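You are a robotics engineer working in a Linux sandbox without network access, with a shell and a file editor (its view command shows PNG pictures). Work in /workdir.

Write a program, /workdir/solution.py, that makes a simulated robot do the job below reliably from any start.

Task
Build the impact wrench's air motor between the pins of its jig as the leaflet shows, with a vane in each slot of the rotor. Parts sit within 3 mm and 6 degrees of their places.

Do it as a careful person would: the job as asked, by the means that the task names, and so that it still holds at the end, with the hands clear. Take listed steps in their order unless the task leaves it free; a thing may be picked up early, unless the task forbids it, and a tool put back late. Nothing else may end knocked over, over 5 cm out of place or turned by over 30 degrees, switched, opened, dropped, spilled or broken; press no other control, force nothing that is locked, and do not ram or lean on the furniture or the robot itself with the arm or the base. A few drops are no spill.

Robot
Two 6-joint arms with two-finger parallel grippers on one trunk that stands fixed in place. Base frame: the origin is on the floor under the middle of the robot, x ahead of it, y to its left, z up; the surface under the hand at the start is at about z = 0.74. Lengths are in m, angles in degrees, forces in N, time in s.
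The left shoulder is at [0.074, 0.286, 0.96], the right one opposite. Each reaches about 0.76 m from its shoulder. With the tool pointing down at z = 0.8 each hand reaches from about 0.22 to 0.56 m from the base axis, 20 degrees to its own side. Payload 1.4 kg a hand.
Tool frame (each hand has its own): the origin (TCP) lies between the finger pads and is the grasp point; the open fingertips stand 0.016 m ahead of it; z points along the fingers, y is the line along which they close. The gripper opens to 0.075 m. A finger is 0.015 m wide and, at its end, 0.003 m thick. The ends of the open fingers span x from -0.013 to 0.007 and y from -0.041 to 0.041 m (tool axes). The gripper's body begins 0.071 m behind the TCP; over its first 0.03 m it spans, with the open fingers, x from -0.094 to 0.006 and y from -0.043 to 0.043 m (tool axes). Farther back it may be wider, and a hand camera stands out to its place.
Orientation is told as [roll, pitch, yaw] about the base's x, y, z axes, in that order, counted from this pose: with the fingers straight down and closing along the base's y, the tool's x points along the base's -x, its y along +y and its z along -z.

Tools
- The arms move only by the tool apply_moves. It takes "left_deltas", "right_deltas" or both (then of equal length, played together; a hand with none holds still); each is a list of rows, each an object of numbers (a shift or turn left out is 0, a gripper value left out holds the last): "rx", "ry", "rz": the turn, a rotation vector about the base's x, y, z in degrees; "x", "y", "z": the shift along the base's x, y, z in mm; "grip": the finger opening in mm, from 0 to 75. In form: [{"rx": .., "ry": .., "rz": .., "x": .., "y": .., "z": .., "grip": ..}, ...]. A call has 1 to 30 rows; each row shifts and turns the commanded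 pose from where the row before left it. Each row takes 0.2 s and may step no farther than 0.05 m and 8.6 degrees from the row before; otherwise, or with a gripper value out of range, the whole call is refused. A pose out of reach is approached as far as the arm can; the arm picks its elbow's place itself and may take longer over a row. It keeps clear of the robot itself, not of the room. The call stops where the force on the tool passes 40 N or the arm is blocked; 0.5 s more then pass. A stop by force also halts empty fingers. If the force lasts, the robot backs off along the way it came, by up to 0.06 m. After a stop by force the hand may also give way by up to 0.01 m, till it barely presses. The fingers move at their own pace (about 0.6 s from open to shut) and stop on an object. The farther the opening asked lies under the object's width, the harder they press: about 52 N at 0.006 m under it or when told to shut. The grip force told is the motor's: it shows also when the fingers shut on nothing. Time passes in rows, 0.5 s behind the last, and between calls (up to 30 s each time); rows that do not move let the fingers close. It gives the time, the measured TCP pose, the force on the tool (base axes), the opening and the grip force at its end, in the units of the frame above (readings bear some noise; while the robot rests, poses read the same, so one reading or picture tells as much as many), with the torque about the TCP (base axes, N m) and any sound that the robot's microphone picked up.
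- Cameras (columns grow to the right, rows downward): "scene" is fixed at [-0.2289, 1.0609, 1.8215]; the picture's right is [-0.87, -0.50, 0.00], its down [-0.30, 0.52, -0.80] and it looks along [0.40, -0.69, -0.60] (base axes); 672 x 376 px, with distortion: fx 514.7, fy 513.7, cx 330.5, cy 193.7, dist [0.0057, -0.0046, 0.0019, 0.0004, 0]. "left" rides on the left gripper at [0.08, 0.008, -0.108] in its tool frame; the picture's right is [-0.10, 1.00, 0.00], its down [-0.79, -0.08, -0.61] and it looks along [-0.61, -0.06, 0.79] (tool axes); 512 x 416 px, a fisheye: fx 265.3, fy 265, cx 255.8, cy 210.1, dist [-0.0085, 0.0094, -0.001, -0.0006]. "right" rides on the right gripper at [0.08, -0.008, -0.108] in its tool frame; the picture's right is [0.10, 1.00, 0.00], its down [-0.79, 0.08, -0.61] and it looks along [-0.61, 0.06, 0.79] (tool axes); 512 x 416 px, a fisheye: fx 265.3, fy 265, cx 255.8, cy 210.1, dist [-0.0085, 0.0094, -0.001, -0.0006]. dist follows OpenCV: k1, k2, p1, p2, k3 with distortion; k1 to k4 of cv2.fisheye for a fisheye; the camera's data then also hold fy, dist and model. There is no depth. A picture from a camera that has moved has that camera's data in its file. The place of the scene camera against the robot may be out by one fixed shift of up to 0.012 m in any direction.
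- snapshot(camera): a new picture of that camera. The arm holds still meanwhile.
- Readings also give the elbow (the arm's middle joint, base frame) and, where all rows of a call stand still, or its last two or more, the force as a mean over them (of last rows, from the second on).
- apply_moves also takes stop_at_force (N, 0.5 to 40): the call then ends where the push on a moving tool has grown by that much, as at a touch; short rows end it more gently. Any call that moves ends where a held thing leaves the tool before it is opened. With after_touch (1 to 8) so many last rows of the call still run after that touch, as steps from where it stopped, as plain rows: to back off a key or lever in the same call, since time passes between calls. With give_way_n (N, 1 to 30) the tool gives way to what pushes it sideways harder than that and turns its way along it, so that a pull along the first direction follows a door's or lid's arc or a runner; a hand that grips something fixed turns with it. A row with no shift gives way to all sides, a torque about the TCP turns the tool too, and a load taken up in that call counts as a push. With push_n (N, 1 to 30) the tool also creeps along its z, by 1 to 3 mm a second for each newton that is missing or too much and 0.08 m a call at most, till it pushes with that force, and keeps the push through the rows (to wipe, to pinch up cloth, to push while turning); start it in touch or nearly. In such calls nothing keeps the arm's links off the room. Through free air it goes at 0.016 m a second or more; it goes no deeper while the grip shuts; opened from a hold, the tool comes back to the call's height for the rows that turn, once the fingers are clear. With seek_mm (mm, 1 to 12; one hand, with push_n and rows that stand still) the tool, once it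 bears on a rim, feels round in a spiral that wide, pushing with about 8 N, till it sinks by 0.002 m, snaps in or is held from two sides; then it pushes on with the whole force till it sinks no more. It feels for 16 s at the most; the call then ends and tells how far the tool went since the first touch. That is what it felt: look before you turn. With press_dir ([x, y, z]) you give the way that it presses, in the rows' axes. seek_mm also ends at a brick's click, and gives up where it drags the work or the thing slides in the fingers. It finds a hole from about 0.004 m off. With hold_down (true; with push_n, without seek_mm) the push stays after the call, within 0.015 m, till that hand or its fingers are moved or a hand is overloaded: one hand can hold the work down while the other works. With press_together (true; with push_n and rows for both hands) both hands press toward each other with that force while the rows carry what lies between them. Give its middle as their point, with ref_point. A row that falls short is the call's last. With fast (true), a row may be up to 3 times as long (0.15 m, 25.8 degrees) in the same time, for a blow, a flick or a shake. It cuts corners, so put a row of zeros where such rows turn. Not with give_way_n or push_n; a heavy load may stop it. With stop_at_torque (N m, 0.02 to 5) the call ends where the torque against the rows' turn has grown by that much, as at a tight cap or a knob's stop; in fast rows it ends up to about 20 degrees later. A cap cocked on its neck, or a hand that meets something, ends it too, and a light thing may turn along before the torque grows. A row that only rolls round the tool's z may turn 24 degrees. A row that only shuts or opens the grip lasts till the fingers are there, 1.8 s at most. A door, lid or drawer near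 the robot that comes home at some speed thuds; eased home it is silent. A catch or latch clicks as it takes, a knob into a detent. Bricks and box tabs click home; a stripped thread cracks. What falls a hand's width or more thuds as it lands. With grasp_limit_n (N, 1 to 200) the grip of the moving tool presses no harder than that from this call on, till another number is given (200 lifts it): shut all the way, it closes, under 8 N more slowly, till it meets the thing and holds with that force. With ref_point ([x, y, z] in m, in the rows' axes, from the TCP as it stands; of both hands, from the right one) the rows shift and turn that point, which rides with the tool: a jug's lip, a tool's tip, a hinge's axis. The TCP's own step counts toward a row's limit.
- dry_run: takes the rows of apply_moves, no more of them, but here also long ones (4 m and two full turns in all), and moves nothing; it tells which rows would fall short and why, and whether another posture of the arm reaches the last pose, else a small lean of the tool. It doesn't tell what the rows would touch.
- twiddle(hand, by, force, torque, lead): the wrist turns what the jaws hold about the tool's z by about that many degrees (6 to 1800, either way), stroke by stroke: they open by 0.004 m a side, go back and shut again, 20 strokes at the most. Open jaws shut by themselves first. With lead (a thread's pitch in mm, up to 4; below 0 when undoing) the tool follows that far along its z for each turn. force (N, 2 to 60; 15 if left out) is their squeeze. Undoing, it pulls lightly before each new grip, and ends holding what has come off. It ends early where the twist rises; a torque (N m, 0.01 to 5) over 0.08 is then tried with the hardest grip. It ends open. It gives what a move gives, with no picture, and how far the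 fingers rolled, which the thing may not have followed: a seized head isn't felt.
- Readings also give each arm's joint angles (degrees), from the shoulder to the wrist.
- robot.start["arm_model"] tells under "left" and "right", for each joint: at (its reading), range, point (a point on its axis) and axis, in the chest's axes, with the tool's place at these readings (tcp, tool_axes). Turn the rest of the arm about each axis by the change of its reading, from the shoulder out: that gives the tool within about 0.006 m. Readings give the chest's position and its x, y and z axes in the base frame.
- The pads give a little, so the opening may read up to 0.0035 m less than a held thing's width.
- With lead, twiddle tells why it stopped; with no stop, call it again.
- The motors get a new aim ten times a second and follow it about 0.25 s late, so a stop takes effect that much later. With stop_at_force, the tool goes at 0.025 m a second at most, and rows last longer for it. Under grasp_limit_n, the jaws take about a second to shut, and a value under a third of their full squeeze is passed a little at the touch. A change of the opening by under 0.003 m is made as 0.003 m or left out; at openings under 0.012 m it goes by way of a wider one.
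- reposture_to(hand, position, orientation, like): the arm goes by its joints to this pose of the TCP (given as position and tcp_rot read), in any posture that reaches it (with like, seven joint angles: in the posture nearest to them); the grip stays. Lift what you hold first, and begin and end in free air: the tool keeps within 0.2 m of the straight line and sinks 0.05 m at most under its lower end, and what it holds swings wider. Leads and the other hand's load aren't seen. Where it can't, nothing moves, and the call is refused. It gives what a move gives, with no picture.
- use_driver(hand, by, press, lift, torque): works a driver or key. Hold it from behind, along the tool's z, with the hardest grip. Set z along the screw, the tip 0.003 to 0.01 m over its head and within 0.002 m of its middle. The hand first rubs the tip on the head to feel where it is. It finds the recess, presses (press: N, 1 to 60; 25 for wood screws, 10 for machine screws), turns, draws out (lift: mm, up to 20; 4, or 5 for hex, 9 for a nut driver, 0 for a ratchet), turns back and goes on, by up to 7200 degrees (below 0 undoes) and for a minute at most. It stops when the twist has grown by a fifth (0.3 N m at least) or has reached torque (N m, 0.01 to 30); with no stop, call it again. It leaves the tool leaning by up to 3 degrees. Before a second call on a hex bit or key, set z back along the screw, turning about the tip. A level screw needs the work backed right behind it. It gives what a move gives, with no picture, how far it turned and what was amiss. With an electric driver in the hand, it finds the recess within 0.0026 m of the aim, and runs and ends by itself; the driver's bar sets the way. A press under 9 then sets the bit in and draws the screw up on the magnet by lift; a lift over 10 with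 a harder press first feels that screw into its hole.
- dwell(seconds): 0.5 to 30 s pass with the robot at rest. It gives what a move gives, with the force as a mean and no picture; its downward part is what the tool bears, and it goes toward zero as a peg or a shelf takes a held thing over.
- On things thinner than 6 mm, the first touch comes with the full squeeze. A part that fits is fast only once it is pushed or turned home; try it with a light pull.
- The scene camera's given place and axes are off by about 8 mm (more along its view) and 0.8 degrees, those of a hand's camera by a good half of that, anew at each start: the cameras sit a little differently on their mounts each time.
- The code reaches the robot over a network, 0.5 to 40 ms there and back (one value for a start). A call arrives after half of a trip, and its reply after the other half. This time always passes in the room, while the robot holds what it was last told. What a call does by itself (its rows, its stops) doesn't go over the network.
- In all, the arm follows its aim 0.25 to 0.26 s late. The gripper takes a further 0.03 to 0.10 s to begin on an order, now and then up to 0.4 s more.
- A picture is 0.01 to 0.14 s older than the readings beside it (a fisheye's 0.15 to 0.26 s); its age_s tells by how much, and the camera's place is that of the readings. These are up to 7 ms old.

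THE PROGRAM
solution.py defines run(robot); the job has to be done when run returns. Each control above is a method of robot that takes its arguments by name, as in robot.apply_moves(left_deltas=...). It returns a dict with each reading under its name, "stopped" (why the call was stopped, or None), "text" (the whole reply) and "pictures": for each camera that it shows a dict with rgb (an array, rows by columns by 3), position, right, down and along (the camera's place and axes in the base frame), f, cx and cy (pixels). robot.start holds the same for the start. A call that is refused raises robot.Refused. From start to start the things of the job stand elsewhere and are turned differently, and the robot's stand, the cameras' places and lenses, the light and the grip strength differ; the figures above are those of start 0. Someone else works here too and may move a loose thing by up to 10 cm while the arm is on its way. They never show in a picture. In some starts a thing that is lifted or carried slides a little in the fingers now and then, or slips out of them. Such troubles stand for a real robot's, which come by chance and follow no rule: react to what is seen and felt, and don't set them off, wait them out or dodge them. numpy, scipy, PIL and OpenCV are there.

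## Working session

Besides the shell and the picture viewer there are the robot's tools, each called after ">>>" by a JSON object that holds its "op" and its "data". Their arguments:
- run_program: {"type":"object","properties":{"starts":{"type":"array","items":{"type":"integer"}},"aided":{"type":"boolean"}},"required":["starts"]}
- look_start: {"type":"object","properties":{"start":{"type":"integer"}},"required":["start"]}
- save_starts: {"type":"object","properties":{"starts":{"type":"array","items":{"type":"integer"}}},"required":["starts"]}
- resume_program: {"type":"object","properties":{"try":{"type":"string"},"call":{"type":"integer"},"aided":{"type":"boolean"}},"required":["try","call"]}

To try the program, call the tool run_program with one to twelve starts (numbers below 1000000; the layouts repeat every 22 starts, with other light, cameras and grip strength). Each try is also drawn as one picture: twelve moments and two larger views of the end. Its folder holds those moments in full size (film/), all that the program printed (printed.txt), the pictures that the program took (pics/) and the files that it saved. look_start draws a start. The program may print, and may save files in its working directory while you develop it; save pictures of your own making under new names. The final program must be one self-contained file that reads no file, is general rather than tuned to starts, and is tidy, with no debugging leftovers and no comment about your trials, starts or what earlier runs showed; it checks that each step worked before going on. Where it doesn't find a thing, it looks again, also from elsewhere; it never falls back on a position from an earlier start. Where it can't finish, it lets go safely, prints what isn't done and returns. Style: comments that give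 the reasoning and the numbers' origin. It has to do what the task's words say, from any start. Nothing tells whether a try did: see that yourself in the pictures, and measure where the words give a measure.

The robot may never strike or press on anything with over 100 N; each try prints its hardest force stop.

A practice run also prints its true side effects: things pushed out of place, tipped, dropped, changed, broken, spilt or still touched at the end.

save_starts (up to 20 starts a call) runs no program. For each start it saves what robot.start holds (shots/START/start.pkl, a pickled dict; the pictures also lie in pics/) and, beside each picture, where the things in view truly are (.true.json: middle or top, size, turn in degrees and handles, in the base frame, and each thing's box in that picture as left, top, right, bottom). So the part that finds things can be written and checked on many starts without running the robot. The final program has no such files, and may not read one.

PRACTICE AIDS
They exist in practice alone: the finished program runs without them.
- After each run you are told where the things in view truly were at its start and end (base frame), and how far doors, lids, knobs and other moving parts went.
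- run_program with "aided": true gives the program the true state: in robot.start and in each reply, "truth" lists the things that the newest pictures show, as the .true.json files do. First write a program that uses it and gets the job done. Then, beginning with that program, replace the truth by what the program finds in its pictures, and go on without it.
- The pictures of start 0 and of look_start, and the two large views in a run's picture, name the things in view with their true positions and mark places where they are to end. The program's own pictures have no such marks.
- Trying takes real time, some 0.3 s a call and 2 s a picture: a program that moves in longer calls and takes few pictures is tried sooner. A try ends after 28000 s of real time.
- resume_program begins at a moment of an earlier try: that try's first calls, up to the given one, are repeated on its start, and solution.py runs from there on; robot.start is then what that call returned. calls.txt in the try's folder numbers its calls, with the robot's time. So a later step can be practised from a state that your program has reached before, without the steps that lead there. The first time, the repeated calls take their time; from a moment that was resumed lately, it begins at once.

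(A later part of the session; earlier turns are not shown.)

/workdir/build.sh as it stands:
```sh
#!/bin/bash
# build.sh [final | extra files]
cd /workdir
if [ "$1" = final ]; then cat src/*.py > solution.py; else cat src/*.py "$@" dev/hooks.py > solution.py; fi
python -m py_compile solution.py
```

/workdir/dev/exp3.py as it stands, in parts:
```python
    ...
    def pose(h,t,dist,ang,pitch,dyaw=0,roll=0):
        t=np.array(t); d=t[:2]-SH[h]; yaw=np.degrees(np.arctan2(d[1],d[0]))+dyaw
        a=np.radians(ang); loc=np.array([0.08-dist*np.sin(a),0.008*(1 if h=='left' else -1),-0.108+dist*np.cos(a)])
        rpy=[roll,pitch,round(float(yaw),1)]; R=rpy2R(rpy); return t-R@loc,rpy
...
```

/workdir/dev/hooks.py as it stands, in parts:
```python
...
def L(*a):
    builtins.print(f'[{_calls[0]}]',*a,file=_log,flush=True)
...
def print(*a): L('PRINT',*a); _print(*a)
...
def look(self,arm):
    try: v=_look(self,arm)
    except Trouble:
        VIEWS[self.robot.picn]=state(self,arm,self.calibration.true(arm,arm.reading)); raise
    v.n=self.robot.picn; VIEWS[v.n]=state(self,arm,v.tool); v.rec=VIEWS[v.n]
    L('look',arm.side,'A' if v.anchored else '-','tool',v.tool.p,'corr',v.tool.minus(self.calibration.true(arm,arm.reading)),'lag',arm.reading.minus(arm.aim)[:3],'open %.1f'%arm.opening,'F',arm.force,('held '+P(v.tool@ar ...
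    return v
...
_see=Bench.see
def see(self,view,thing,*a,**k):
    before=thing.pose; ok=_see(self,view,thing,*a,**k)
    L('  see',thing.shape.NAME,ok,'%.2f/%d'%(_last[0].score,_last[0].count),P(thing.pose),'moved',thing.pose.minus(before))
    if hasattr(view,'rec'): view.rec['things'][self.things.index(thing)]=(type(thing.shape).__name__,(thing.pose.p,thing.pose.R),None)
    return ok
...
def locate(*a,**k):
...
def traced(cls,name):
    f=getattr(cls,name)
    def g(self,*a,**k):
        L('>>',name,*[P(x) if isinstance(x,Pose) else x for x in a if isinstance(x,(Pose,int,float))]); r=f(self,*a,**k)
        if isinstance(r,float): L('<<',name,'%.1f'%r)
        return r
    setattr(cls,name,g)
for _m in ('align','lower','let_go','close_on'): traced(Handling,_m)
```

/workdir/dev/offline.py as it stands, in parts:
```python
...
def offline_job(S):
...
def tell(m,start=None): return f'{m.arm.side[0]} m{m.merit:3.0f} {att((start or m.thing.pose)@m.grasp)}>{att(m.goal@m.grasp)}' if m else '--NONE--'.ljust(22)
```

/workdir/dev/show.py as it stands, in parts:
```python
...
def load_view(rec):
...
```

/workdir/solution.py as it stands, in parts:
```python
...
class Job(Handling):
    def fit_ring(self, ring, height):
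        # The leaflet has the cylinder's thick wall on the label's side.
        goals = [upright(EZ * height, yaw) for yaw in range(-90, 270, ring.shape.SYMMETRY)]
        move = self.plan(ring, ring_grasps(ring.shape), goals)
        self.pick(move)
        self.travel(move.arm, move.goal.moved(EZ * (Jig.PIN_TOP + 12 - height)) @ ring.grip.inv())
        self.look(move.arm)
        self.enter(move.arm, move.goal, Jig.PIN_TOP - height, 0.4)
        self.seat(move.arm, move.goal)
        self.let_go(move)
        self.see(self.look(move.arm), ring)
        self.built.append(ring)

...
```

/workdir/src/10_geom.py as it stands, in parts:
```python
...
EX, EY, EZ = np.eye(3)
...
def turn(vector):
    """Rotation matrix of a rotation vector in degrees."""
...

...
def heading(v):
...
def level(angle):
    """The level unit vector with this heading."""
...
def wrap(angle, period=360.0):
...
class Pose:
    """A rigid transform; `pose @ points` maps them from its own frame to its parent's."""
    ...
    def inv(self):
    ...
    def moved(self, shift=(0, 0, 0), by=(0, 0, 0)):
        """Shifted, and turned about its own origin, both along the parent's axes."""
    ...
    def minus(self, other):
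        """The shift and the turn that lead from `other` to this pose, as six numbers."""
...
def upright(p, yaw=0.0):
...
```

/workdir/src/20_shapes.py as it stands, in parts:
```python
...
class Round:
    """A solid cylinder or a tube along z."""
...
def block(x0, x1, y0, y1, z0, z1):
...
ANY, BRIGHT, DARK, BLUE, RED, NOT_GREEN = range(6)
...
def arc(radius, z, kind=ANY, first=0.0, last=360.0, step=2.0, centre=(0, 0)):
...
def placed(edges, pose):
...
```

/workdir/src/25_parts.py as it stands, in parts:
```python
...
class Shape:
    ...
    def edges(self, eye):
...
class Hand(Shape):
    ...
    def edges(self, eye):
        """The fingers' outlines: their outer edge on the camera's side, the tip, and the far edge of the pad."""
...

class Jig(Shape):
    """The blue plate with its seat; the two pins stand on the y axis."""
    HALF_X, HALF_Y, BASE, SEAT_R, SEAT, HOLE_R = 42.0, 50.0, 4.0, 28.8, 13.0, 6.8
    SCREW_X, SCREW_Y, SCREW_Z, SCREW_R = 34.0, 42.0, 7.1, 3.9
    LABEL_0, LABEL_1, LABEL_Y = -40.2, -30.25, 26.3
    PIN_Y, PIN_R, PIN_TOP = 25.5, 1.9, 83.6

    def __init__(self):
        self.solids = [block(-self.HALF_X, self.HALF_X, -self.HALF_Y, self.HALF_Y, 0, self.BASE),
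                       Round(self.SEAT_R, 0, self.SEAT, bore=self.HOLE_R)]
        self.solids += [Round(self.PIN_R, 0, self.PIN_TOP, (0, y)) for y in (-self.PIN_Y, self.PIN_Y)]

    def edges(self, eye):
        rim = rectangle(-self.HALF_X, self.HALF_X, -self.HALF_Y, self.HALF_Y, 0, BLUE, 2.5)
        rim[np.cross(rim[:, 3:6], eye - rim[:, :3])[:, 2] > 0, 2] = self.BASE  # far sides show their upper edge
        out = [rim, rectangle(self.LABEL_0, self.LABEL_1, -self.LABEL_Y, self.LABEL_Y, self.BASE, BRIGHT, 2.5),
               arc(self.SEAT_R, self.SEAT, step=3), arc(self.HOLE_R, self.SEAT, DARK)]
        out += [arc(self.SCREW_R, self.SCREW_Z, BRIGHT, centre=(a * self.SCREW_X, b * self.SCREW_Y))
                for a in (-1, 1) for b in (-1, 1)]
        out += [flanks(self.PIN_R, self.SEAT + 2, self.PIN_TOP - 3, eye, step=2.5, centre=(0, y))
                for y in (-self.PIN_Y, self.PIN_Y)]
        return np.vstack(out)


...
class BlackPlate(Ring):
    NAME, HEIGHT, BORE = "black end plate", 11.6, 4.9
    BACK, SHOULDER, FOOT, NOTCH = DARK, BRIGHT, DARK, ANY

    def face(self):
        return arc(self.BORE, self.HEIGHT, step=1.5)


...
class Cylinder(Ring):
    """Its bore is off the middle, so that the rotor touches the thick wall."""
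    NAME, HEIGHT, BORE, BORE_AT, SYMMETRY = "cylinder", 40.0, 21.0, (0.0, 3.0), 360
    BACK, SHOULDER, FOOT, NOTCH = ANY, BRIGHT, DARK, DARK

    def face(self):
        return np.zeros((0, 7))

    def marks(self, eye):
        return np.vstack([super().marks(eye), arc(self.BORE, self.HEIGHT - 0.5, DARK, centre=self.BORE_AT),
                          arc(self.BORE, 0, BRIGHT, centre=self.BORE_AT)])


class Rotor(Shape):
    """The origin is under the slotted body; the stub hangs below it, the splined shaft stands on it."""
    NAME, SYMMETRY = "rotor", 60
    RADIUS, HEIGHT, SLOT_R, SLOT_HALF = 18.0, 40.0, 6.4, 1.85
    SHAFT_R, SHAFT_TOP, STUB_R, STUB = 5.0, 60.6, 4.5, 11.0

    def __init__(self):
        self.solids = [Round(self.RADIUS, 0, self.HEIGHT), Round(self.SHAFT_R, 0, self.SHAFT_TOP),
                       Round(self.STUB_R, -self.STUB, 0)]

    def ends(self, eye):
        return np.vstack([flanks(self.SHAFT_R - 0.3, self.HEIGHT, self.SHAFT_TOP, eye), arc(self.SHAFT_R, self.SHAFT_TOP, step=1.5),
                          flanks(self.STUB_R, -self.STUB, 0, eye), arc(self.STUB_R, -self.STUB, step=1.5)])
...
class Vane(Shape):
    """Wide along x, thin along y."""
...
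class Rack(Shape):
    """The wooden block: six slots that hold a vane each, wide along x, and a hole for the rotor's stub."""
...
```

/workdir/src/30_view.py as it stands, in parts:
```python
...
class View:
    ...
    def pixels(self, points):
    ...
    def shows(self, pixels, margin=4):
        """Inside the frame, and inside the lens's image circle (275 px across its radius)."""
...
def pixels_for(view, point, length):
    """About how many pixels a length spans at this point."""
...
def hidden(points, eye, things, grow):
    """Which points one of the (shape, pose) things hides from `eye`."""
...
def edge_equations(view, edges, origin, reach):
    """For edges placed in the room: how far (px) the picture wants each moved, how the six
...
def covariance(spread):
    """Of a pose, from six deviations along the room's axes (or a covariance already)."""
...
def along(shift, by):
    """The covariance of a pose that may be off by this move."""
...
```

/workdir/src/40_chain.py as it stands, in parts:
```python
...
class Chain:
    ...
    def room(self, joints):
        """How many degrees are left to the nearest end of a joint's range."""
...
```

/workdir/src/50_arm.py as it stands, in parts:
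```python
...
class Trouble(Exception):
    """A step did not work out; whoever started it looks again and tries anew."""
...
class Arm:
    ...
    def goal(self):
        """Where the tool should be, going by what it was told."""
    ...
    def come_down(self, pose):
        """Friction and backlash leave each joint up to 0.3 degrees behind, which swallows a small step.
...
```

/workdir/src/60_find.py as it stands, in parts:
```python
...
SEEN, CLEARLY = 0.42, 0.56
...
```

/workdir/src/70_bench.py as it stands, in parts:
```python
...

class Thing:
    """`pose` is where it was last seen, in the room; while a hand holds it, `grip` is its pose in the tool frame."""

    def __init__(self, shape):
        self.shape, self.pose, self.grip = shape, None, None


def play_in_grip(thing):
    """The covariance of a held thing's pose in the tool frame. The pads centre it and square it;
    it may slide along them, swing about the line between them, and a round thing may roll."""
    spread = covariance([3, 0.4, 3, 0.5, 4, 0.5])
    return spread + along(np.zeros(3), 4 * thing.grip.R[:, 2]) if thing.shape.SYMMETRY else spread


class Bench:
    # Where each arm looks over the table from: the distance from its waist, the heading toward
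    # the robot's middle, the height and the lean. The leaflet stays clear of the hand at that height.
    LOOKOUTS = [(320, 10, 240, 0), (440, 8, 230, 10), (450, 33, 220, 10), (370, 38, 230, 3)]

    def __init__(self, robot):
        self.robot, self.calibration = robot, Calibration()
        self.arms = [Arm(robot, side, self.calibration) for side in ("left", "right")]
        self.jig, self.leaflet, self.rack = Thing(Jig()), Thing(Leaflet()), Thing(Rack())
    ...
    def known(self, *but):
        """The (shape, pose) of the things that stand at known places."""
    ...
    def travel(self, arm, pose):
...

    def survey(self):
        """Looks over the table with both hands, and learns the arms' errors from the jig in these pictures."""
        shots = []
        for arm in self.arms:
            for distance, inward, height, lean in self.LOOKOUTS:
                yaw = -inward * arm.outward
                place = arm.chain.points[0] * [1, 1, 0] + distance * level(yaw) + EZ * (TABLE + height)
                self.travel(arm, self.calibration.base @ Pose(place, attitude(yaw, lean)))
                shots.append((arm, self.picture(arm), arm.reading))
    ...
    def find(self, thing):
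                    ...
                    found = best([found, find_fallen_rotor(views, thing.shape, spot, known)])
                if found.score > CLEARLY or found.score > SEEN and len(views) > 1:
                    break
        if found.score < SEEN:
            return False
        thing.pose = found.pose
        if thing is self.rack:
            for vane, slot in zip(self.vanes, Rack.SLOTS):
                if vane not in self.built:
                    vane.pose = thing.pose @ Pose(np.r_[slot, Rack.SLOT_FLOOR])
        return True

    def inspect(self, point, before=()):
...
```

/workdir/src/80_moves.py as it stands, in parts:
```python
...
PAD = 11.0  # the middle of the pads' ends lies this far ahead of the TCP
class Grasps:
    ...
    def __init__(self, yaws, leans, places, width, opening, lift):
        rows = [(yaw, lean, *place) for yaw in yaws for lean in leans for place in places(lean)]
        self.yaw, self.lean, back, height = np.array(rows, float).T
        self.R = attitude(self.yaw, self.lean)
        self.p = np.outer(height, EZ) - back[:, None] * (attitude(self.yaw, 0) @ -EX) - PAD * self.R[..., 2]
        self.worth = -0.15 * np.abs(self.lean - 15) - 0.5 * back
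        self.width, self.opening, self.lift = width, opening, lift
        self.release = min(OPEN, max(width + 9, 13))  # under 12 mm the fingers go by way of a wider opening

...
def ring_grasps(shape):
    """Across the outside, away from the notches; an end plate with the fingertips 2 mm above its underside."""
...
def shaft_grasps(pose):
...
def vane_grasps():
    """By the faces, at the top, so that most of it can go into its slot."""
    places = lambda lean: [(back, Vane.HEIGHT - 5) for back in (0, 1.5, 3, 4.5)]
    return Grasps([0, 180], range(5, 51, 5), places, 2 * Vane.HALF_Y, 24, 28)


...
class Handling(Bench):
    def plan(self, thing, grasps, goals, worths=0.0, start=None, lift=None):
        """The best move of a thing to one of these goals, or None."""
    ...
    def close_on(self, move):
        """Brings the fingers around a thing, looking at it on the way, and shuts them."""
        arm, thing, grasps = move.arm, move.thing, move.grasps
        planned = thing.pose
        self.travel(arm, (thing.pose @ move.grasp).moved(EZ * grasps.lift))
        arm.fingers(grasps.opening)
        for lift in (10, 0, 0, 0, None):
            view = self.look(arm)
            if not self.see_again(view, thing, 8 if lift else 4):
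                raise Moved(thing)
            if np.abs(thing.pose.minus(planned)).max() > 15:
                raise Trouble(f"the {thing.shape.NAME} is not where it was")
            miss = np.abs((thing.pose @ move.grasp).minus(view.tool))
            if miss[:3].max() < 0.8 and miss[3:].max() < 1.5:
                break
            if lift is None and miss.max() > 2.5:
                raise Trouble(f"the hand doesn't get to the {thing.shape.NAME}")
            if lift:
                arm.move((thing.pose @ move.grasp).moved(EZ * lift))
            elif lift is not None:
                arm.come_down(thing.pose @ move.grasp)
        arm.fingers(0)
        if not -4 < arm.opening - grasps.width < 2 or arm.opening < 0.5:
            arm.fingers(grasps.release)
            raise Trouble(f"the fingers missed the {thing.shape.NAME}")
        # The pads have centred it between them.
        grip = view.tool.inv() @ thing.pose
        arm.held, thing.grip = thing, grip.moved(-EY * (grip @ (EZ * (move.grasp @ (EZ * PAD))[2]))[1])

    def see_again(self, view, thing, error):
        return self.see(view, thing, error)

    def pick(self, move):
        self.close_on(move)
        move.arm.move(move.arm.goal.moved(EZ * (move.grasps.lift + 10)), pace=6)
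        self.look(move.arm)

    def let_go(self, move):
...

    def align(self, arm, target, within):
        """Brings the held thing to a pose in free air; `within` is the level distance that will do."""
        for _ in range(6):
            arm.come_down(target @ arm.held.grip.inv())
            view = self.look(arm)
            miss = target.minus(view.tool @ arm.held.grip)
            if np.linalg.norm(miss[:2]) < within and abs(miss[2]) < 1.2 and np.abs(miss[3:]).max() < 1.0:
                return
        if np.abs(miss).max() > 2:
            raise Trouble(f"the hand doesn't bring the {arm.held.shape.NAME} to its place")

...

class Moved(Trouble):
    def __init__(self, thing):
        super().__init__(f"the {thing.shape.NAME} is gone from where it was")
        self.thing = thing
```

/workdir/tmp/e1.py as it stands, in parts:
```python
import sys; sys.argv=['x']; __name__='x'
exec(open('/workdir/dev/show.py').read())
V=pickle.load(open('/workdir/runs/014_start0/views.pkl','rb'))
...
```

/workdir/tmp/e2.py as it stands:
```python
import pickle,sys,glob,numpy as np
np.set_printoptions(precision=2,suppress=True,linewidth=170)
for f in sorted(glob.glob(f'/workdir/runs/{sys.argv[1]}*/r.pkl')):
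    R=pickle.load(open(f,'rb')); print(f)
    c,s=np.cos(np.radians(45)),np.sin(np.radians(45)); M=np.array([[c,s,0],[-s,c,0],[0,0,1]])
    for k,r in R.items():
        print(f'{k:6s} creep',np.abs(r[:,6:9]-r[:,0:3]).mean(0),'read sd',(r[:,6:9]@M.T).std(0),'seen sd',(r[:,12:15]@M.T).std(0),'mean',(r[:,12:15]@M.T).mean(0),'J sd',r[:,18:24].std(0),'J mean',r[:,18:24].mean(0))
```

>>> {"op": "run_program", "data": {"starts": [0,13]}}

```text
start 0: the program ran to its end; ended at 326 s after 209 calls; force stops 0; side effects: none; picture: runs/017_start0/film.png
truly, at the start (base frame, m): black end plate middle [0.399, 0.132, 0.746], turned -38.0 degrees; motor cylinder middle [0.384, -0.029, 0.76], turned -17.0 degrees; slotted rotor middle [0.511, -0.147, 0.783], turned -91.0 degrees; bronze end plate middle [0.528, 0.141, 0.746], turned -145.0 degrees; fibre vane middle [0.401, -0.111, 0.764], turned -91.0 degrees; fibre vane middle [0.446, -0.111, 0.764], turned -91.0 degrees; fibre vane middle [0.4, -0.146, 0.764], turned -91.0 degrees; fibre vane middle [0.445, -0.146, 0.764], turned -91.0 degrees; fibre vane middle [0.4, -0.181, 0.764], turned -91.0 degrees; fibre vane middle [0.445, -0.181, 0.764], turned -91.0 degrees; chisel grease pot middle [0.346, -0.337, 0.76], turned -90.0 degrees; spare motor brush middle [0.421, -0.377, 0.754], turned -90.0 degrees; vane rack middle [0.463, -0.147, 0.749], turned -91.0 degrees; red pot lid middle [0.348, -0.428, 0.745], turned 90.0 degrees; spare motor brush middle [0.421, -0.437, 0.754], turned -90.0 degrees; care kit tray middle [0.181, -0.432, 0.752], turned -90.0 degrees
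truly, at the end (base frame, m): black end plate middle [0.399, 0.132, 0.746], turned -38.0 degrees; motor cylinder middle [0.384, -0.029, 0.76], turned -17.0 degrees; slotted rotor middle [0.511, -0.147, 0.783], turned -91.0 degrees; bronze end plate middle [0.528, 0.141, 0.746], turned -145.0 degrees; fibre vane middle [0.446, -0.111, 0.764], turned -91.0 degrees; fibre vane middle [0.445, -0.146, 0.764], turned -91.0 degrees; vane rack middle [0.463, -0.147, 0.749], turned -91.0 degrees; air motor leaflet middle [0.686, 0.053, 0.873], turned -88.0 degrees; steel planet gear middle [0.366, 0.406, 0.746], turned -90.0 degrees; steel planet gear middle [0.366, 0.354, 0.746], turned -90.0 degrees; steel planet gear middle [0.366, 0.458, 0.746], turned -90.0 degrees; steel planet gear middle [0.366, 0.51, 0.746], turned -90.0 degrees; small ball bearing middle [0.421, 0.405, 0.744], turned -90.0 degrees; bronze planet gear middle [0.421, 0.453, 0.745], turned -90.0 degrees; bronze planet gear middle [0.421, 0.505, 0.745], turned -90.0 degrees; knurled nut middle [0.476, 0.44, 0.749], turned 90.0 degrees

start 13: the program ran to its end; ended at 330 s after 217 calls; force stops 0; side effects: none; picture: runs/017_start13/film.png
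truly, at the start (base frame, m): black end plate middle [0.51, 0.163, 0.746], turned 101.0 degrees; motor cylinder middle [0.52, 0.072, 0.76], turned -102.0 degrees; slotted rotor middle [0.62, -0.204, 0.783], turned -83.0 degrees; bronze end plate middle [0.651, 0.165, 0.746], turned -69.0 degrees; fibre vane middle [0.506, -0.182, 0.764], turned -83.0 degrees; fibre vane middle [0.551, -0.176, 0.764], turned -83.0 degrees; fibre vane middle [0.51, -0.216, 0.764], turned -83.0 degrees; fibre vane middle [0.555, -0.211, 0.764], turned -83.0 degrees; fibre vane middle [0.514, -0.251, 0.764], turned -83.0 degrees; fibre vane middle [0.559, -0.246, 0.764], turned -83.0 degrees; steel planet gear middle [0.466, 0.408, 0.746], turned -90.0 degrees; steel planet gear middle [0.466, 0.46, 0.746], turned -90.0 degrees; steel planet gear middle [0.466, 0.356, 0.746], turned -90.0 degrees; chisel grease pot middle [0.446, -0.387, 0.76], turned -90.0 degrees; steel planet gear middle [0.466, 0.304, 0.746], turned -90.0 degrees; care kit tray middle [0.281, -0.482, 0.752], turned -90.0 degrees
truly, at the end (base frame, m): black end plate middle [0.51, 0.163, 0.746], turned 101.0 degrees; motor cylinder middle [0.52, 0.072, 0.76], turned -102.0 degrees; slotted rotor middle [0.62, -0.204, 0.783], turned -83.0 degrees; bronze end plate middle [0.651, 0.165, 0.746], turned -69.0 degrees; fibre vane middle [0.506, -0.182, 0.764], turned -83.0 degrees; fibre vane middle [0.551, -0.176, 0.764], turned -83.0 degrees; fibre vane middle [0.51, -0.216, 0.764], turned -83.0 degrees; fibre vane middle [0.555, -0.211, 0.764], turned -83.0 degrees; fibre vane middle [0.559, -0.246, 0.764], turned -83.0 degrees; vane rack middle [0.573, -0.209, 0.749], turned -83.0 degrees; air motor leaflet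 middle [0.798, -0.045, 0.873], turned -90.0 degrees; steel planet gear middle [0.466, 0.408, 0.746], turned -90.0 degrees; steel planet gear middle [0.466, 0.356, 0.746], turned -90.0 degrees; steel planet gear middle [0.466, 0.46, 0.746], turned -90.0 degrees; steel planet gear middle [0.466, 0.304, 0.746], turned -90.0 degrees; bronze planet gear middle [0.521, 0.403, 0.745], turned -90.0 degrees
```

```bash
cd /workdir && python tmp/e2.py 017
```

```text
/workdir/runs/017_start0/r.pkl
down   creep [0.02 0.1  0.14] read sd [0.24 0.29 0.47] seen sd [0.21 0.18 0.46] mean [-0.34  0.16  1.14] J sd [0.05 0.12 0.28 0.29 0.1  0.09] J mean [ 0.07 -0.15  0.09  0.02  0.21 -0.15]
slow   creep [0.1  0.16 0.11] read sd [0.52 0.28 0.33] seen sd [0.51 0.24 0.39] mean [-0.2   0.16  1.16] J sd [0.05 0.11 0.19 0.16 0.14 0.11] J mean [ 0.07 -0.17  0.12 -0.06  0.26 -0.1 ]
plain  creep [0.13 0.13 0.14] read sd [0.39 0.2  0.78] seen sd [0.45 0.98 0.96] mean [-0.24 -0.41  0.  ] J sd [0.03 0.14 0.15 0.13 0.05 0.1 ] J mean [ 0.01 -0.16  0.32 -0.35  0.06  0.14]
dith   creep [0.11 0.09 0.13] read sd [0.29 0.29 0.64] seen sd [0.3  0.26 0.78] mean [-0.45 -0.87 -0.03] J sd [0.04 0.06 0.13 0.12 0.1  0.11] J mean [-0.02 -0.09  0.2  -0.18 -0.04  0.03]
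dith1  creep [0.06 0.09 0.12] read sd [0.18 0.36 0.34] seen sd [0.21 0.25 0.47] mean [-0.17 -0.92  0.06] J sd [0.07 0.08 0.19 0.18 0.12 0.09] J mean [ 0.    0.02 -0.04 -0.02  0.06 -0.  ]
up     creep [0.12 0.04 0.16] read sd [0.47 0.14 0.86] seen sd [0.5  0.17 1.1 ] mean [-0.02  0.15 -1.17] J sd [0.04 0.1  0.29 0.27 0.12 0.14] J mean [ 0.07  0.06  0.14 -0.25  0.23 -0.2 ]
/workdir/runs/017_start13/r.pkl
down   creep [0.04 0.09 0.09] read sd [0.29 0.33 0.47] seen sd [0.32 0.36 0.53] mean [-0.94 -0.52  0.85] J sd [0.03 0.06 0.15 0.15 0.1  0.12] J mean [ 0.04  0.03 -0.4   0.55  0.22 -0.22]
slow   creep [0.09 0.06 0.2 ] read sd [0.39 0.27 0.84] seen sd [0.38 0.34 0.99] mean [-0.88 -0.44  0.4 ] J sd [0.03 0.15 0.36 0.34 0.06 0.16] J mean [ 0.05 -0.02 -0.15  0.26  0.24 -0.3 ]
plain  creep [0.06 0.04 0.08] read sd [0.38 0.27 0.84] seen sd [0.53 0.99 1.03] mean [-0.87 -1.82 -0.29] J sd [0.03 0.11 0.11 0.13 0.07 0.08] J mean [ 0.05  0.14 -0.34  0.25  0.23 -0.15]
dith   creep [0.02 0.03 0.07] read sd [0.53 0.44 0.86] seen sd [0.56 0.4  1.12] mean [-1.54 -1.42 -1.1 ] J sd [0.06 0.07 0.19 0.17 0.13 0.14] J mean [ 0.02  0.01  0.07 -0.02  0.03 -0.09]
dith1  creep [0.01 0.02 0.03] read sd [0.32 0.46 0.41] seen sd [0.33 0.31 0.35] mean [-1.22 -1.68 -0.66] J sd [0.04 0.04 0.14 0.11 0.09 0.09] J mean [-0.02  0.06 -0.1   0.08 -0.01  0.  ]
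up     creep [0.19 0.11 0.46] read sd [0.27 0.24 0.38] seen sd [0.28 0.3  0.54] mean [-0.44 -0.74 -1.39] J sd [0.05 0.09 0.22 0.25 0.15 0.09] J mean [ 0.02  0.11 -0.03 -0.12  0.12 -0.2 ]
```

```bash
cd /workdir && python - <<'E'
s=open('src/25_parts.py').read()
s=s.replace("""    HALF_X, HALF_Y, BASE, SEAT_R, SEAT, HOLE_R = 42.0, 50.0, 4.0, 28.8, 13.0, 6.8
""","""    HALF_X, HALF_Y, FOOT, BASE, SEAT_R, SEAT, HOLE_R = 42.0, 50.0, 0.0, 4.0, 28.8, 13.0, 6.8
""").replace("self.HALF_Y, 0, BLUE, 2.5)","self.HALF_Y, self.FOOT, BLUE, 2.5)")
open('src/25_parts.py','w').write(s)
E
cat > dev/bundle.py <<'E'
import sys; RUNS=sys.argv[1:]; sys.argv=['x']; __name__='x'
exec(open('/workdir/dev/show.py').read())
Z={BlackPlate:16,Cylinder:28,Rotor:28,BronzePlate:68}
obs=[]
for r in RUNS:
  for f in glob.glob(f'/workdir/runs/{r}*/views.pkl'):
    last=None
    for n,rec in pickle.load(open(f,'rb')).items():
        v=load_view(rec); seated=[(type(s),upright(EZ*Z[type(s)],p.yaw)) for s,p,g in v.T if type(s) in Z and p and not g and np.linalg.norm(p.p[:2])<5]
        if np.linalg.norm(v.pose.p)>260 or not seated: continue
        if last is not None and np.linalg.norm(last-v.pose.p)<12: continue
        last=v.pose.p
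        others=[(s,p) for s,p,g in v.T[1:] if p and not g and np.linalg.norm(p.p[:2])>30]
        v.shift=Pose(EZ*(16-Jig.SEAT)*.6)@Pose(); v.pose=v.shift@v.pose; v.hand=[(s,v.shift@p) for s,p in v.hand]
        obs.append([v,[(Jig,Pose())]+seated,others])
print(len(obs),'views')
names=[(Jig,n) for n in 'HALF_X HALF_Y FOOT BASE SEAT_R SEAT SCREW_X SCREW_Y SCREW_Z SCREW_R LABEL_0 LABEL_1 LABEL_Y PIN_Y PIN_R'.split()]+[(BlackPlate,'RADIUS'),(BlackPlate,'HEIGHT'),(BlackPlate,'BORE'),(Cylinder,'RADIUS'),(Cylinder,'HEIGHT'),(Cylinder,'BORE'),(Rotor,'RADIUS'),(Rotor,'HEIGHT'),(Rotor,'SHAFT_R'),(Rotor,'SHAFT_TOP'),(Rotor,'SLOT_R'),(Rotor,'SLOT_HALF'),(BronzePlate,'RADIUS'),(BronzePlate,'HEIGHT')]
if Jig.SEAT<14:
    for n,dz in (('FOOT',1.5),('BASE',1.5),('SEAT',2.5),('SCREW_Z',1.5)): setattr(Jig,n,getattr(Jig,n)+dz)
d0=np.array([getattr(c,n) for c,n in names]); d=d0.copy()
sig=np.array([3 if c is Jig else .05 if n=='RADIUS' and c is not Rotor else .1 if n=='HEIGHT' else .5 for c,n in names])
def setd(d):
    for (c,n),x in zip(names,d): setattr(c,n,x)
def alledges(v,items): return np.vstack([placed(c().edges(p.inv()@v.pose.p),p) for c,p in items])
for it,reach in enumerate((4,3,2,1.5,1.5,1.2,1.2)):
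    H=np.diag(1/sig**2); g=(d0-d)/sig**2; K=[]; rs=[]
    for v,items,others in obs:
        setd(d); e=alledges(v,items); body=[(c(),p) for c,p in items]
        own=np.concatenate([np.full(len(c().edges(p.inv()@v.pose.p)),k) for k,(c,p) in enumerate(items)])
        keep=v.shows(v.pixels(e[:,:3]))&~hidden(e[:,:3],v.pose.p,v.hand+others,.8)
        for k,b in enumerate(body): keep&=~np.where(own==k,hidden(e[:,:3],v.pose.p,[b],-.3),hidden(e[:,:3],v.pose.p,[b],.5))
        off,B,clear=edge_equations(v,e,np.zeros(3),reach); w=np.sqrt(clear)*keep/(1+(off/(.4*reach))**2); rs.append(off[keep&(clear>.6)])
        A=np.zeros((len(e),len(d)))
        if it:
          for k,(c,n) in enumerate(names):
            for j,(c2,p) in enumerate(items):
                if c2 is c:
                    setattr(c,n,d[k]+1e-4); e2=placed(c().edges(p.inv()@v.pose.p),p); setattr(c,n,d[k])
                    if len(e2)==(own==j).sum(): A[own==j,k]=((e2[:,:3]-e[own==j,:3])/1e-4*B[own==j,:3]).sum(1)
        A=A*w[:,None]; B=B*w[:,None]; r=off*w
        Bi=np.linalg.solve(B.T@B+np.eye(6)*.05,B.T); Ap=A-B@Bi@A; H+=Ap.T@Ap; g+=Ap.T@(r-B@Bi@r); K.append((A,Bi,r))
    dd=np.linalg.solve(H,g); d=d+dd
    for o,(A,Bi,r) in zip(obs,K):
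        y=Bi@(r-A@dd); m=Pose(y[:3],turn(y[3:])).inv(); o[0].pose=m@o[0].pose; o[0].hand=[(s,m@p) for s,p in o[0].hand]
    print(it,np.median(np.abs(np.concatenate(rs))).round(3),flush=True)
print(' '.join(f'{c.__name__[:3]}.{n}={x:.2f}({s:.2f})' for (c,n),x,s in zip(names,d,np.sqrt(np.diag(np.linalg.inv(H))))))
E
time python dev/bundle.py 014 015
```

```text
47 views
0 0.356
1 0.32
2 0.259
3 0.241
4 0.234
5 0.225
6 0.222
Jig.HALF_X=42.19(0.06) Jig.HALF_Y=50.14(0.06) Jig.FOOT=1.36(0.11) Jig.BASE=5.80(0.08) Jig.SEAT_R=29.09(0.05) Jig.SEAT=14.46(0.09) Jig.SCREW_X=34.17(0.05) Jig.SCREW_Y=42.25(0.06) Jig.SCREW_Z=8.74(0.08) Jig.SCREW_R=3.92(0.03) Jig.LABEL_0=-40.52(0.06) Jig.LABEL_1=-30.78(0.05) Jig.LABEL_Y=26.34(0.06) Jig.PIN_Y=25.63(0.05) Jig.PIN_R=1.84(0.02) Bla.RADIUS=26.97(0.03) Bla.HEIGHT=11.42(0.06) Bla.BORE=4.07(0.07) Cyl.RADIUS=27.00(0.03) Cyl.HEIGHT=40.00(0.07) Cyl.BORE=21.17(0.05) Rot.RADIUS=18.09(0.16) Rot.HEIGHT=39.99(0.09) Rot.SHAFT_R=4.88(0.21) Rot.SHAFT_TOP=60.65(0.24) Rot.SLOT_R=6.46(0.26) Rot.SLOT_HALF=1.56(0.08) Bro.RADIUS=27.00(0.05) Bro.HEIGHT=12.00(0.10)
real	0m30.860s
user	0m54.064s
sys	0m1.070s
```

```bash
cd /workdir && python - <<'E'
s=open('src/25_parts.py').read()
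old=s[s.index('class Jig(Shape):'):s.index('    def __init__(self):\n        self.solids = [block(-self.HALF_X, self.HALF_X, -self.HALF_Y, self.HALF_Y, 0, self.BASE)')]
new='''class Jig(Shape):
    """The blue plate with its seat; the two pins stand on the y axis. FOOT and BRIM are where its chamfered edges show."""
    HALF_X, HALF_Y, FOOT, BASE = 42.2, 50.15, 1.4, 5.8
    SEAT_R, BRIM, SEAT, HOLE_R = 29.1, 14.5, 16.0, 6.8
    SCREW_X, SCREW_Y, SCREW_Z, SCREW_R = 34.2, 42.25, 8.7, 3.9
    LABEL_0, LABEL_1, LABEL_Y = -40.5, -30.8, 26.3
    PIN_Y, PIN_R, PIN_TOP = 25.6, 1.85, 85.5

'''
s=s.replace(old,new)
s=s.replace("arc(self.SEAT_R, self.SEAT, step=3), arc(self.HOLE_R, self.SEAT, DARK)]","arc(self.SEAT_R, self.BRIM, step=3), arc(self.HOLE_R, self.BRIM, DARK)]")
s=s.replace("Round(self.SEAT_R, 0, self.SEAT, bore=self.HOLE_R)]","Round(self.SEAT_R, 0, self.BRIM, bore=self.HOLE_R)]")
s=s.replace('"black end plate", 11.6, 4.9','"black end plate", 11.5, 4.9').replace('"cylinder", 40.0, 21.0,','"cylinder", 40.0, 21.15,')
open('src/25_parts.py','w').write(s)

s=open('src/70_bench.py').read()
old=s[s.index('class Thing:'):s.index('class Bench:')]
new='''class Thing:
    """`pose` is where it was last seen, in the room. While a hand holds it, `grip` is its pose in the tool frame;
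    while it sits in the jig or the rack, that is its `holder`, and `seat` is its place there."""

    def __init__(self, shape):
        self.shape, self.pose, self.grip, self.holder, self.seat = shape, None, None, None, None


def play_in_grip(thing):
    """The covariance of a held thing's pose in the tool frame. The pads centre it and square it;
    it may slide along them, swing about the line between them, and a round thing may roll."""
    if isinstance(thing.shape, Vane):  # seen edge on, only its sliding lengthwise can be told
        return covariance([0.1, 0.4, 0.1, 0.5, 0.1, 0.3]) + along(3 * thing.grip.R[:, 2], np.zeros(3))
    return covariance([3, 0.4, 3, 0.5, 4, 0.5]) + along(np.zeros(3), 4 * thing.grip.R[:, 2])


'''
s=s.replace(old,new)
old=s[s.index('    def see(self'):s.index('    def survey(self')]
new='''    def see(self, view, thing, error=5.0):
        """Finds a thing anew within about `error` mm of its last place; tells whether it was there."""
        if thing is self.jig:
            return view.anchored
        pose, spread = thing.pose, [error, error, error / 2] + ([1, 1, 4] if thing.pose.tilt < 10 else [4, 4, 6])
        if thing.holder is self.jig:
            pose, spread, error = upright(thing.seat, pose.yaw), [1, 1, 0.4, 0.2, 0.2, 4], 3
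        elif thing.holder:
            if not self.see(view, thing.holder, error):
                return False
            pose, spread, error = thing.holder.pose @ Pose(thing.seat), [0.5, 0.5, 0.4, 0.5, 0.5, 1], 2
        found = locate(view, thing.shape, [pose], spread, self.known(thing), pixels_for(view, pose.p, 1.5 * error), within=15)
        if found.score < SEEN or found.count < 30:
            return False
        thing.pose = found.pose
        return True

'''
s=s.replace(old,new)
s=s.replace('''                if vane not in self.built:
                    vane.pose = thing.pose @ Pose(np.r_[slot, Rack.SLOT_FLOOR])
''','''                if vane not in self.built:
                    vane.holder, vane.seat = thing, np.r_[slot, Rack.SLOT_FLOOR]
                    vane.pose = thing.pose @ Pose(vane.seat)
''')
open('src/70_bench.py','w').write(s)

s=open('src/80_moves.py').read()
s=s.replace("self.worth = -0.15 * np.abs(self.lean - 15) - 0.5 * back","self.worth = -0.15 * np.abs(self.lean - 15) - 0.5 * np.abs(back)")
s=s.replace("for back in (0, 1.5, 3, 4.5)]","for back in (-4.5, -3, -1.5, 0, 1.5, 3)]")
s=s.replace("self.see_again(view","self.see(view").replace('''    def see_again(self, view, thing, error):
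        return self.see(view, thing, error)

''','')
s=s.replace('''        self.close_on(move)
        move.arm.move(''','''        self.close_on(move)
        move.thing.holder = None
        move.arm.move(''')
old=s[s.index('    def align(self'):s.index('class Moved')]
new='''    def miss(self, arm, base, target):
        """How far the held thing is from a pose in the frame of the thing `base`, along that pose's axes."""
        view = self.look(arm)
        if not self.see(view, base):
            raise Trouble(f"the {base.shape.NAME} is not to be seen")
        return ((base.pose @ target).inv() @ view.tool @ arm.held.grip).minus(Pose())

    def align(self, arm, base, target, within):
        """Brings the held thing to a pose in free air; `within` is what will do along its x and y."""
        for attempt in range(6):
            arm.come_down(base.pose @ target @ arm.held.grip.inv())
            miss = self.miss(arm, base, target)
            if (np.abs(miss) < np.r_[within, 1.5, 1, 1, 1.5] * (1 + 0.2 * attempt)).all():
                return
        if np.abs(miss).max() > 2.5:
            raise Trouble(f"the hand doesn't bring the {arm.held.shape.NAME} to its place")

    def lower(self, arm, base, target, wiggle=()):
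        """Lowers the held thing to a pose; tells how far it stays above that.

        The arm gives by about 1 mm per newton up and down, so a thing that stands on a rim bears on it lightly,
        and a wiggle (level shifts along the thing's axes) lets it find the opening.
        """
        shifts = [(0, 0), *wiggle, (0, 0)]
        arm.move(*(base.pose @ target @ Pose((x, y, 0)) @ arm.held.grip.inv() for x, y in shifts), pace=4)
        slack = arm.slack
        miss = self.miss(arm, base, target)
        arm.slack = slack  # what holds the thing back is no error of the arm's
        return miss[2]

    def enter(self, arm, base, rim, within, pattern):
        """Starts the held thing into an opening; `rim` is its pose where it meets that."""
        for attempt in range(3):
            self.align(arm, base, rim.moved(EZ * 3), within)
            for wiggle in ((), pattern(2.5 + 0.75 * attempt)):
                if self.lower(arm, base, rim.moved(-EZ * 6), wiggle) < 2.8:
                    return
        raise Trouble(f"the {arm.held.shape.NAME} doesn't go in")

    def seat(self, arm, base, goal):
        """Lowers the held thing till it is at its goal."""
        for wiggle in ((), spiral(2), spiral(3)):
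            if self.lower(arm, base, goal, wiggle) < 2.5:
                return
        raise Trouble(f"the {arm.held.shape.NAME} doesn't go down to its seat")


def spiral(size):
    """The joints' friction and backlash swallow the first 1.5 mm of a wiggle."""
    return [size * min(1, (step + 8) / 22) * level(45 * step)[:2] for step in range(26)]


def zigzag(size):
    return [(0, size * min(1, (step + 10) / 26) * np.sin(np.radians(30 * step))) for step in range(27)]


'''
s=s.replace(old,new)
open('src/80_moves.py','w').write(s)

s=open('src/25_parts.py').read()
s=s.replace('''    HALF_X, HALF_Y, FOOT, BASE = 42.2''','''    NAME = "jig"
    HALF_X, HALF_Y, FOOT, BASE = 42.2''')
open('src/25_parts.py','w').write(s)
E
cat > src/90_job.py <<'E'

# ---------------------------------------------------------------- the job

ON_BLACK = Jig.SEAT + 12
ON_CYLINDER = ON_BLACK + Cylinder.HEIGHT
LEAFLET_SLOT = 30.0  # the heading of a slot in the leaflet's pictures
VANE_DEPTH = 15.0  # deeper, the fingers would meet the rotor's shaft; the vane slides the rest of the way


def room_in_slot(way):
    """How much play a vane has between the hub and the cylinder's wall, in a slot with this heading."""
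    return Cylinder.BORE + Cylinder.BORE_AT[1] * np.cos(np.radians(way)) - Rotor.SLOT_R - 2 * Vane.HALF_X


def in_slot(way, play, depth, flip=0):
    """A vane's pose in the rotor's frame, `play` mm off the hub."""
    return upright((Rotor.SLOT_R + Vane.HALF_X + play) * level(way) + EZ * (Rotor.HEIGHT - depth), way + flip)


class Job(Handling):
    def __init__(self, robot):
        super().__init__(robot)
        self.empty = list(range(0, 360, 60))  # the empty slots' headings in the rotor's frame

    def bring(self, move, pose):
        self.pick(move)
        self.travel(move.arm, pose @ move.thing.grip.inv())
        self.look(move.arm)

    def leave(self, move, height):
        thing = move.thing
        self.let_go(move)
        thing.holder, thing.seat = self.jig, EZ * height
        self.see(self.look(move.arm), thing)
        if thing not in self.built:
            self.built.append(thing)

    def fit_ring(self, ring, height):
        # The leaflet has the cylinder's thick wall on the label's side.
        goals = [upright(EZ * height, yaw) for yaw in range(-90, 270, ring.shape.SYMMETRY)]
        move = self.plan(ring, ring_grasps(ring.shape), goals)
        rim = Pose(EZ * Jig.PIN_TOP, move.goal.R)
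        self.bring(move, rim.moved(EZ * 12))
        self.enter(move.arm, self.jig, rim, (0.6, 0.6), spiral)
        self.seat(move.arm, self.jig, move.goal)
        self.leave(move, height)

    def fit_rotor(self):
        rotor = self.rotor
        move = self.plan(rotor, shaft_grasps(rotor.pose), [upright(EZ * ON_BLACK, yaw) for yaw in range(0, 360, 10)])
        rim = move.goal.moved(EX * Cylinder.BORE_AT[1] + EZ * Cylinder.HEIGHT)
        self.bring(move, rim.moved(EZ * 12))
        self.enter(move.arm, self.jig, rim, (1, 1), spiral)
        self.seat(move.arm, self.jig, rim.moved(-EZ * 20))
        self.enter(move.arm, self.jig, move.goal.moved(EZ * Rotor.STUB), (0.5, 0.5), spiral)
        self.seat(move.arm, self.jig, move.goal)
        self.leave(move, ON_BLACK)

    def turn_rotor(self, angle):
        rotor = self.rotor
        move = self.plan(rotor, shaft_grasps(rotor.pose), [rotor.pose.moved(by=EZ * angle)], lift=40)
        self.close_on(move)
        start = move.arm.goal @ rotor.grip
        move.arm.move(*(start.moved(by=EZ * step) @ rotor.grip.inv() for step in np.linspace(0, angle, 2 + int(abs(angle) / 4))))
        self.leave(move, ON_BLACK)

    def plan_vane(self, vane, ways):
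        """Into a slot with one of these headings in the room; the more play it has there, the better."""
        goals = [Pose(self.rotor.pose.p) @ in_slot(way, 0.5, VANE_DEPTH, flip) for way in ways for flip in (0, 180)]
        worths = np.repeat([3 * min(room_in_slot(way), 5) - 0.05 * abs(wrap(way - LEAFLET_SLOT, 60)) for way in ways], 2)
        return self.plan(vane, vane_grasps(), goals, worths)

    def fit_vane(self, vane):
        rotor = self.rotor
        way = heading(self.plan_vane(vane, range(0, 360, 10)).goal.p - rotor.pose.p)
        slot = min(self.empty, key=lambda slot: abs(wrap(way - rotor.pose.yaw - slot)))
        if abs(wrap(way - rotor.pose.yaw - slot)) > 6:
            self.turn_rotor(wrap(way - rotor.pose.yaw - slot))
        way = rotor.pose.yaw + slot
        move = self.plan_vane(vane, [way])
        arm, flip = move.arm, 180 * round(wrap(move.goal.yaw - way) / 180)
        rim = in_slot(slot, room_in_slot(way) / 2, 0, flip)
        self.bring(move, rotor.pose @ rim.moved(EZ * 25))
        self.enter(arm, rotor, rim, (1, 0.25), zigzag)
        self.seat(arm, rotor, in_slot(slot, 0.5, VANE_DEPTH, flip))
        self.let_go(move)
        vane.pose = None
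        self.see(self.look(arm), rotor)
        self.empty.remove(slot)
        self.built.append(vane)


def run(robot):
    job = Job(robot)
    job.survey()
    job.fit_ring(job.black, Jig.SEAT)
    job.fit_ring(job.cylinder, ON_BLACK)
    job.fit_rotor()
    for vane in job.vanes:
        job.fit_vane(vane)
    job.fit_ring(job.bronze, ON_CYLINDER)
E
python - <<'E'
s=open('/workdir/dev/hooks.py').read()
s=s.replace("""    before=thing.pose; ok=_see(self,view,thing,*a,**k)
""","""    before=thing.pose; ok=_see(self,view,thing,*a,**k)
    if thing is self.jig: return ok
""")
s=s.replace("""        if isinstance(r,float): L('<<',name,'%.1f'%r)
""","""        if isinstance(r,float): L('<<',name,'%.1f'%r)
""").replace("for _m in ('align','lower','let_go','close_on'): traced(Handling,_m)","""for _m in ('align','lower','let_go','close_on'): traced(Handling,_m)
_miss=Handling.miss
def miss(self,*a):
    m=_miss(self,*a); L('  miss',m); return m
Handling.miss=miss""")
open('/workdir/dev/hooks.py','w').write(s)
E
cat > tmp/p2.py <<'E'
exec(open('/workdir/dev/offline.py').read())
import time
for S in range(44+int(sys.argv[1]),66,2):
    j=offline_job(S); t0=time.process_time()
    for t,h in((j.black,Jig.SEAT),(j.cylinder,ON_BLACK),(j.rotor,ON_BLACK)): t.pose=upright(EZ*h,-90)
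    out=[]
    for v in (0,1,4,5):
        m=j.plan_vane(j.vanes[v],range(0,360,10)); out.append(tell(m)+(' h%3.0f b%4.1f'%(heading(m.goal.p),(m.grasp@(EZ*PAD))[0]) if m else ''))
    m=j.plan(j.rotor,shaft_grasps(j.rotor.pose),[j.rotor.pose.moved(by=EZ*60)],lift=40); out.append(tell(m))
    print(S%22,'%3.0f'%j.base.inv().p[0],' | '.join(out),'%.0fs'%(time.process_time()-t0),flush=True)
E
export OMP_NUM_THREADS=1 OPENBLAS_NUM_THREADS=1; (python tmp/p2.py 0 > tmp/o0.txt 2>&1 & python tmp/p2.py 1 > tmp/o1.txt 2>&1; wait); cat tmp/o0.txt tmp/o1.txt | sort -n
```

```text
0 491 r m 68   89/25>  30/25 h 30 b-4.5 | r m 68   89/25>  30/25 h 30 b-4.5 | r m 68   89/25>  30/25 h 30 b-4.5 | r m 68   89/25>  30/25 h 30 b-4.5 | l m 57  -70/20> -10/20 20s
1 549 l m 60  -80/39>  30/40 h 30 b 4.5 | r m 60  100/41>  30/40 h 30 b-4.5 | l m 65  -80/24> -30/25 h-30 b 4.5 | l m 65  -80/29> -30/30 h-30 b 4.5 | l m 55  -70/25> -10/25 10s
2 500 l m 71  -91/20> -30/20 h-30 b 4.5 | l m 65  -91/30>  30/30 h 30 b 4.5 | l m 71  -91/20> -30/20 h-30 b 4.5 | l m 71  -91/20> -30/20 h-30 b 4.5 | l m 60  -70/15> -10/15 21s
3 493 r m 68   79/26>  30/25 h 30 b-4.5 | r m 68   79/26>  30/25 h 30 b-4.5 | r m 68   79/26>  30/25 h 30 b-4.5 | r m 68   79/26>  30/25 h 30 b-4.5 | l m 55  -70/25> -10/25 18s
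4 498 r m 68   77/25>  30/25 h 30 b-4.5 | r m 68   77/25>  30/25 h 30 b-4.5 | r m 68   77/25>  30/25 h 30 b-4.5 | r m 68   77/25>  30/25 h 30 b-4.5 | l m 59  -70/20> -10/20 12s
5 441 r m 73   76/15>  30/15 h 30 b-4.5 | r m 73   76/15>  30/15 h 30 b-4.5 | r m 73   76/15>  30/15 h 30 b-4.5 | r m 73   76/15>  30/15 h 30 b-4.5 | l m 60  -90/15> -30/15 34s
6 562 l m 68  -87/24> -30/25 h-30 b 4.5 | l m 61  -87/34>  30/35 h 30 b 4.5 | l m 68  -87/24> -30/25 h-30 b 4.5 | l m 68  -87/24> -30/25 h-30 b 4.5 | l m 58  -50/20>  10/20 13s
7 557 r m 61   90/36>  30/35 h 30 b-4.5 | r m 61   90/36>  30/35 h 30 b-4.5 | l m 65  -90/29> -30/30 h-30 b 4.5 | r m 61   90/36>  30/35 h 30 b-4.5 | l m 54  -60/30>  -0/30 10s
8 497 l m 71  -90/20> -30/20 h-30 b 4.5 | l m 68  -90/25>  30/25 h 30 b 4.5 | l m 71  -90/20> -30/20 h-30 b 4.5 | l m 71  -90/20> -30/20 h-30 b 4.5 | l m 60  -70/15> -10/15 20s
9 508 r m 68   88/26>  30/25 h 30 b-4.5 | r m 68   88/26>  30/25 h 30 b-4.5 | r m 68   88/26>  30/25 h 30 b-4.5 | r m 68   88/26>  30/25 h 30 b-4.5 | l m 59  -70/20> -10/20 22s
10 489 r m 71   80/19>  30/20 h 30 b-4.5 | r m 71   80/19>  30/20 h 30 b-4.5 | r m 71   80/19>  30/20 h 30 b-4.5 | r m 71   80/19>  30/20 h 30 b-4.5 | r m 58  -40/20>  20/20 18s
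11 500 r m 68   90/25>  30/25 h 30 b-4.5 | r m 68   90/25>  30/25 h 30 b-4.5 | r m 68   90/25>  30/25 h 30 b-4.5 | r m 68   90/25>  30/25 h 30 b-4.5 | l m 56  -80/25> -20/25 19s
12 487 r m 68   85/26>  30/25 h 30 b-4.5 | r m 68   85/26>  30/25 h 30 b-4.5 | r m 68   85/26>  30/25 h 30 b-4.5 | r m 68   85/26>  30/25 h 30 b-4.5 | l m 55  -70/25> -10/25 17s
13 600 r m 60   97/40>  30/40 h 30 b-4.5 | r m 59   97/40>  30/40 h 30 b-4.5 | r m 60   97/40>  30/40 h 30 b-4.5 | r m 60   97/40>  30/40 h 30 b-4.5 | r m 47    0/40>  60/40 7s
14 556 l m 61  -92/35> -30/35 h-30 b 4.5 | r m 61   88/35>  30/35 h 30 b-4.5 | l m 61  -92/35> -30/35 h-30 b 4.5 | l m 61  -92/35> -30/35 h-30 b 4.5 | l m 54  -60/30>  -0/30 11s
15 500 r m 68  101/26>  30/25 h 30 b-4.5 | r m 68  101/26>  30/25 h 30 b-4.5 | r m 68  101/26>  30/25 h 30 b-4.5 | r m 68  101/26>  30/25 h 30 b-4.5 | l m 56  -80/25> -20/25 25s
16 501 l m 71  -95/19> -30/20 h-30 b 4.5 | l m 65  -95/29>  30/30 h 30 b 4.5 | l m 71  -95/19> -30/20 h-30 b 4.5 | l m 71  -95/19> -30/20 h-30 b 4.5 | l m 60  -70/15> -10/15 20s
17 499 l m 71  -94/20>  30/20 h 30 b 4.5 | l m 65  -94/30>  30/30 h 30 b 4.5 | l m 71  -94/20>  30/20 h 30 b 4.5 | l m 71  -94/20>  30/20 h 30 b 4.5 | l m 60  -90/15> -30/15 21s
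18 496 r m 68   70/25>  30/25 h 30 b-4.5 | r m 68   70/25>  30/25 h 30 b-4.5 | r m 68   70/25>  30/25 h 30 b-4.5 | r m 68   70/25>  30/25 h 30 b-4.5 | l m 55  -70/25> -10/25 18s
19 489 r m 68   80/25>  30/25 h 30 b-4.5 | r m 68   80/25>  30/25 h 30 b-4.5 | r m 68   80/25>  30/25 h 30 b-4.5 | r m 68   80/25>  30/25 h 30 b-4.5 | l m 56  -80/25> -20/25 14s
20 548 r m 60   99/41>  30/40 h 30 b-4.5 | r m 60   99/41>  30/40 h 30 b-4.5 | l m 65  -81/29> -30/30 h-30 b 4.5 | r m 60   99/41>  30/40 h 30 b-4.5 | l m 54  -60/30>  -0/30 9s
21 550 l m 61  -88/34> -30/35 h-30 b 4.5 | r m 60   92/41>  30/40 h 30 b-4.5 | l m 65  -88/29> -30/30 h-30 b 4.5 | l m 65  -88/29> -30/30 h-30 b 4.5 | l m 54  -60/30>  -0/30 11s
```

```bash
cd /workdir && ./build.sh
```

```text
(no output)
```

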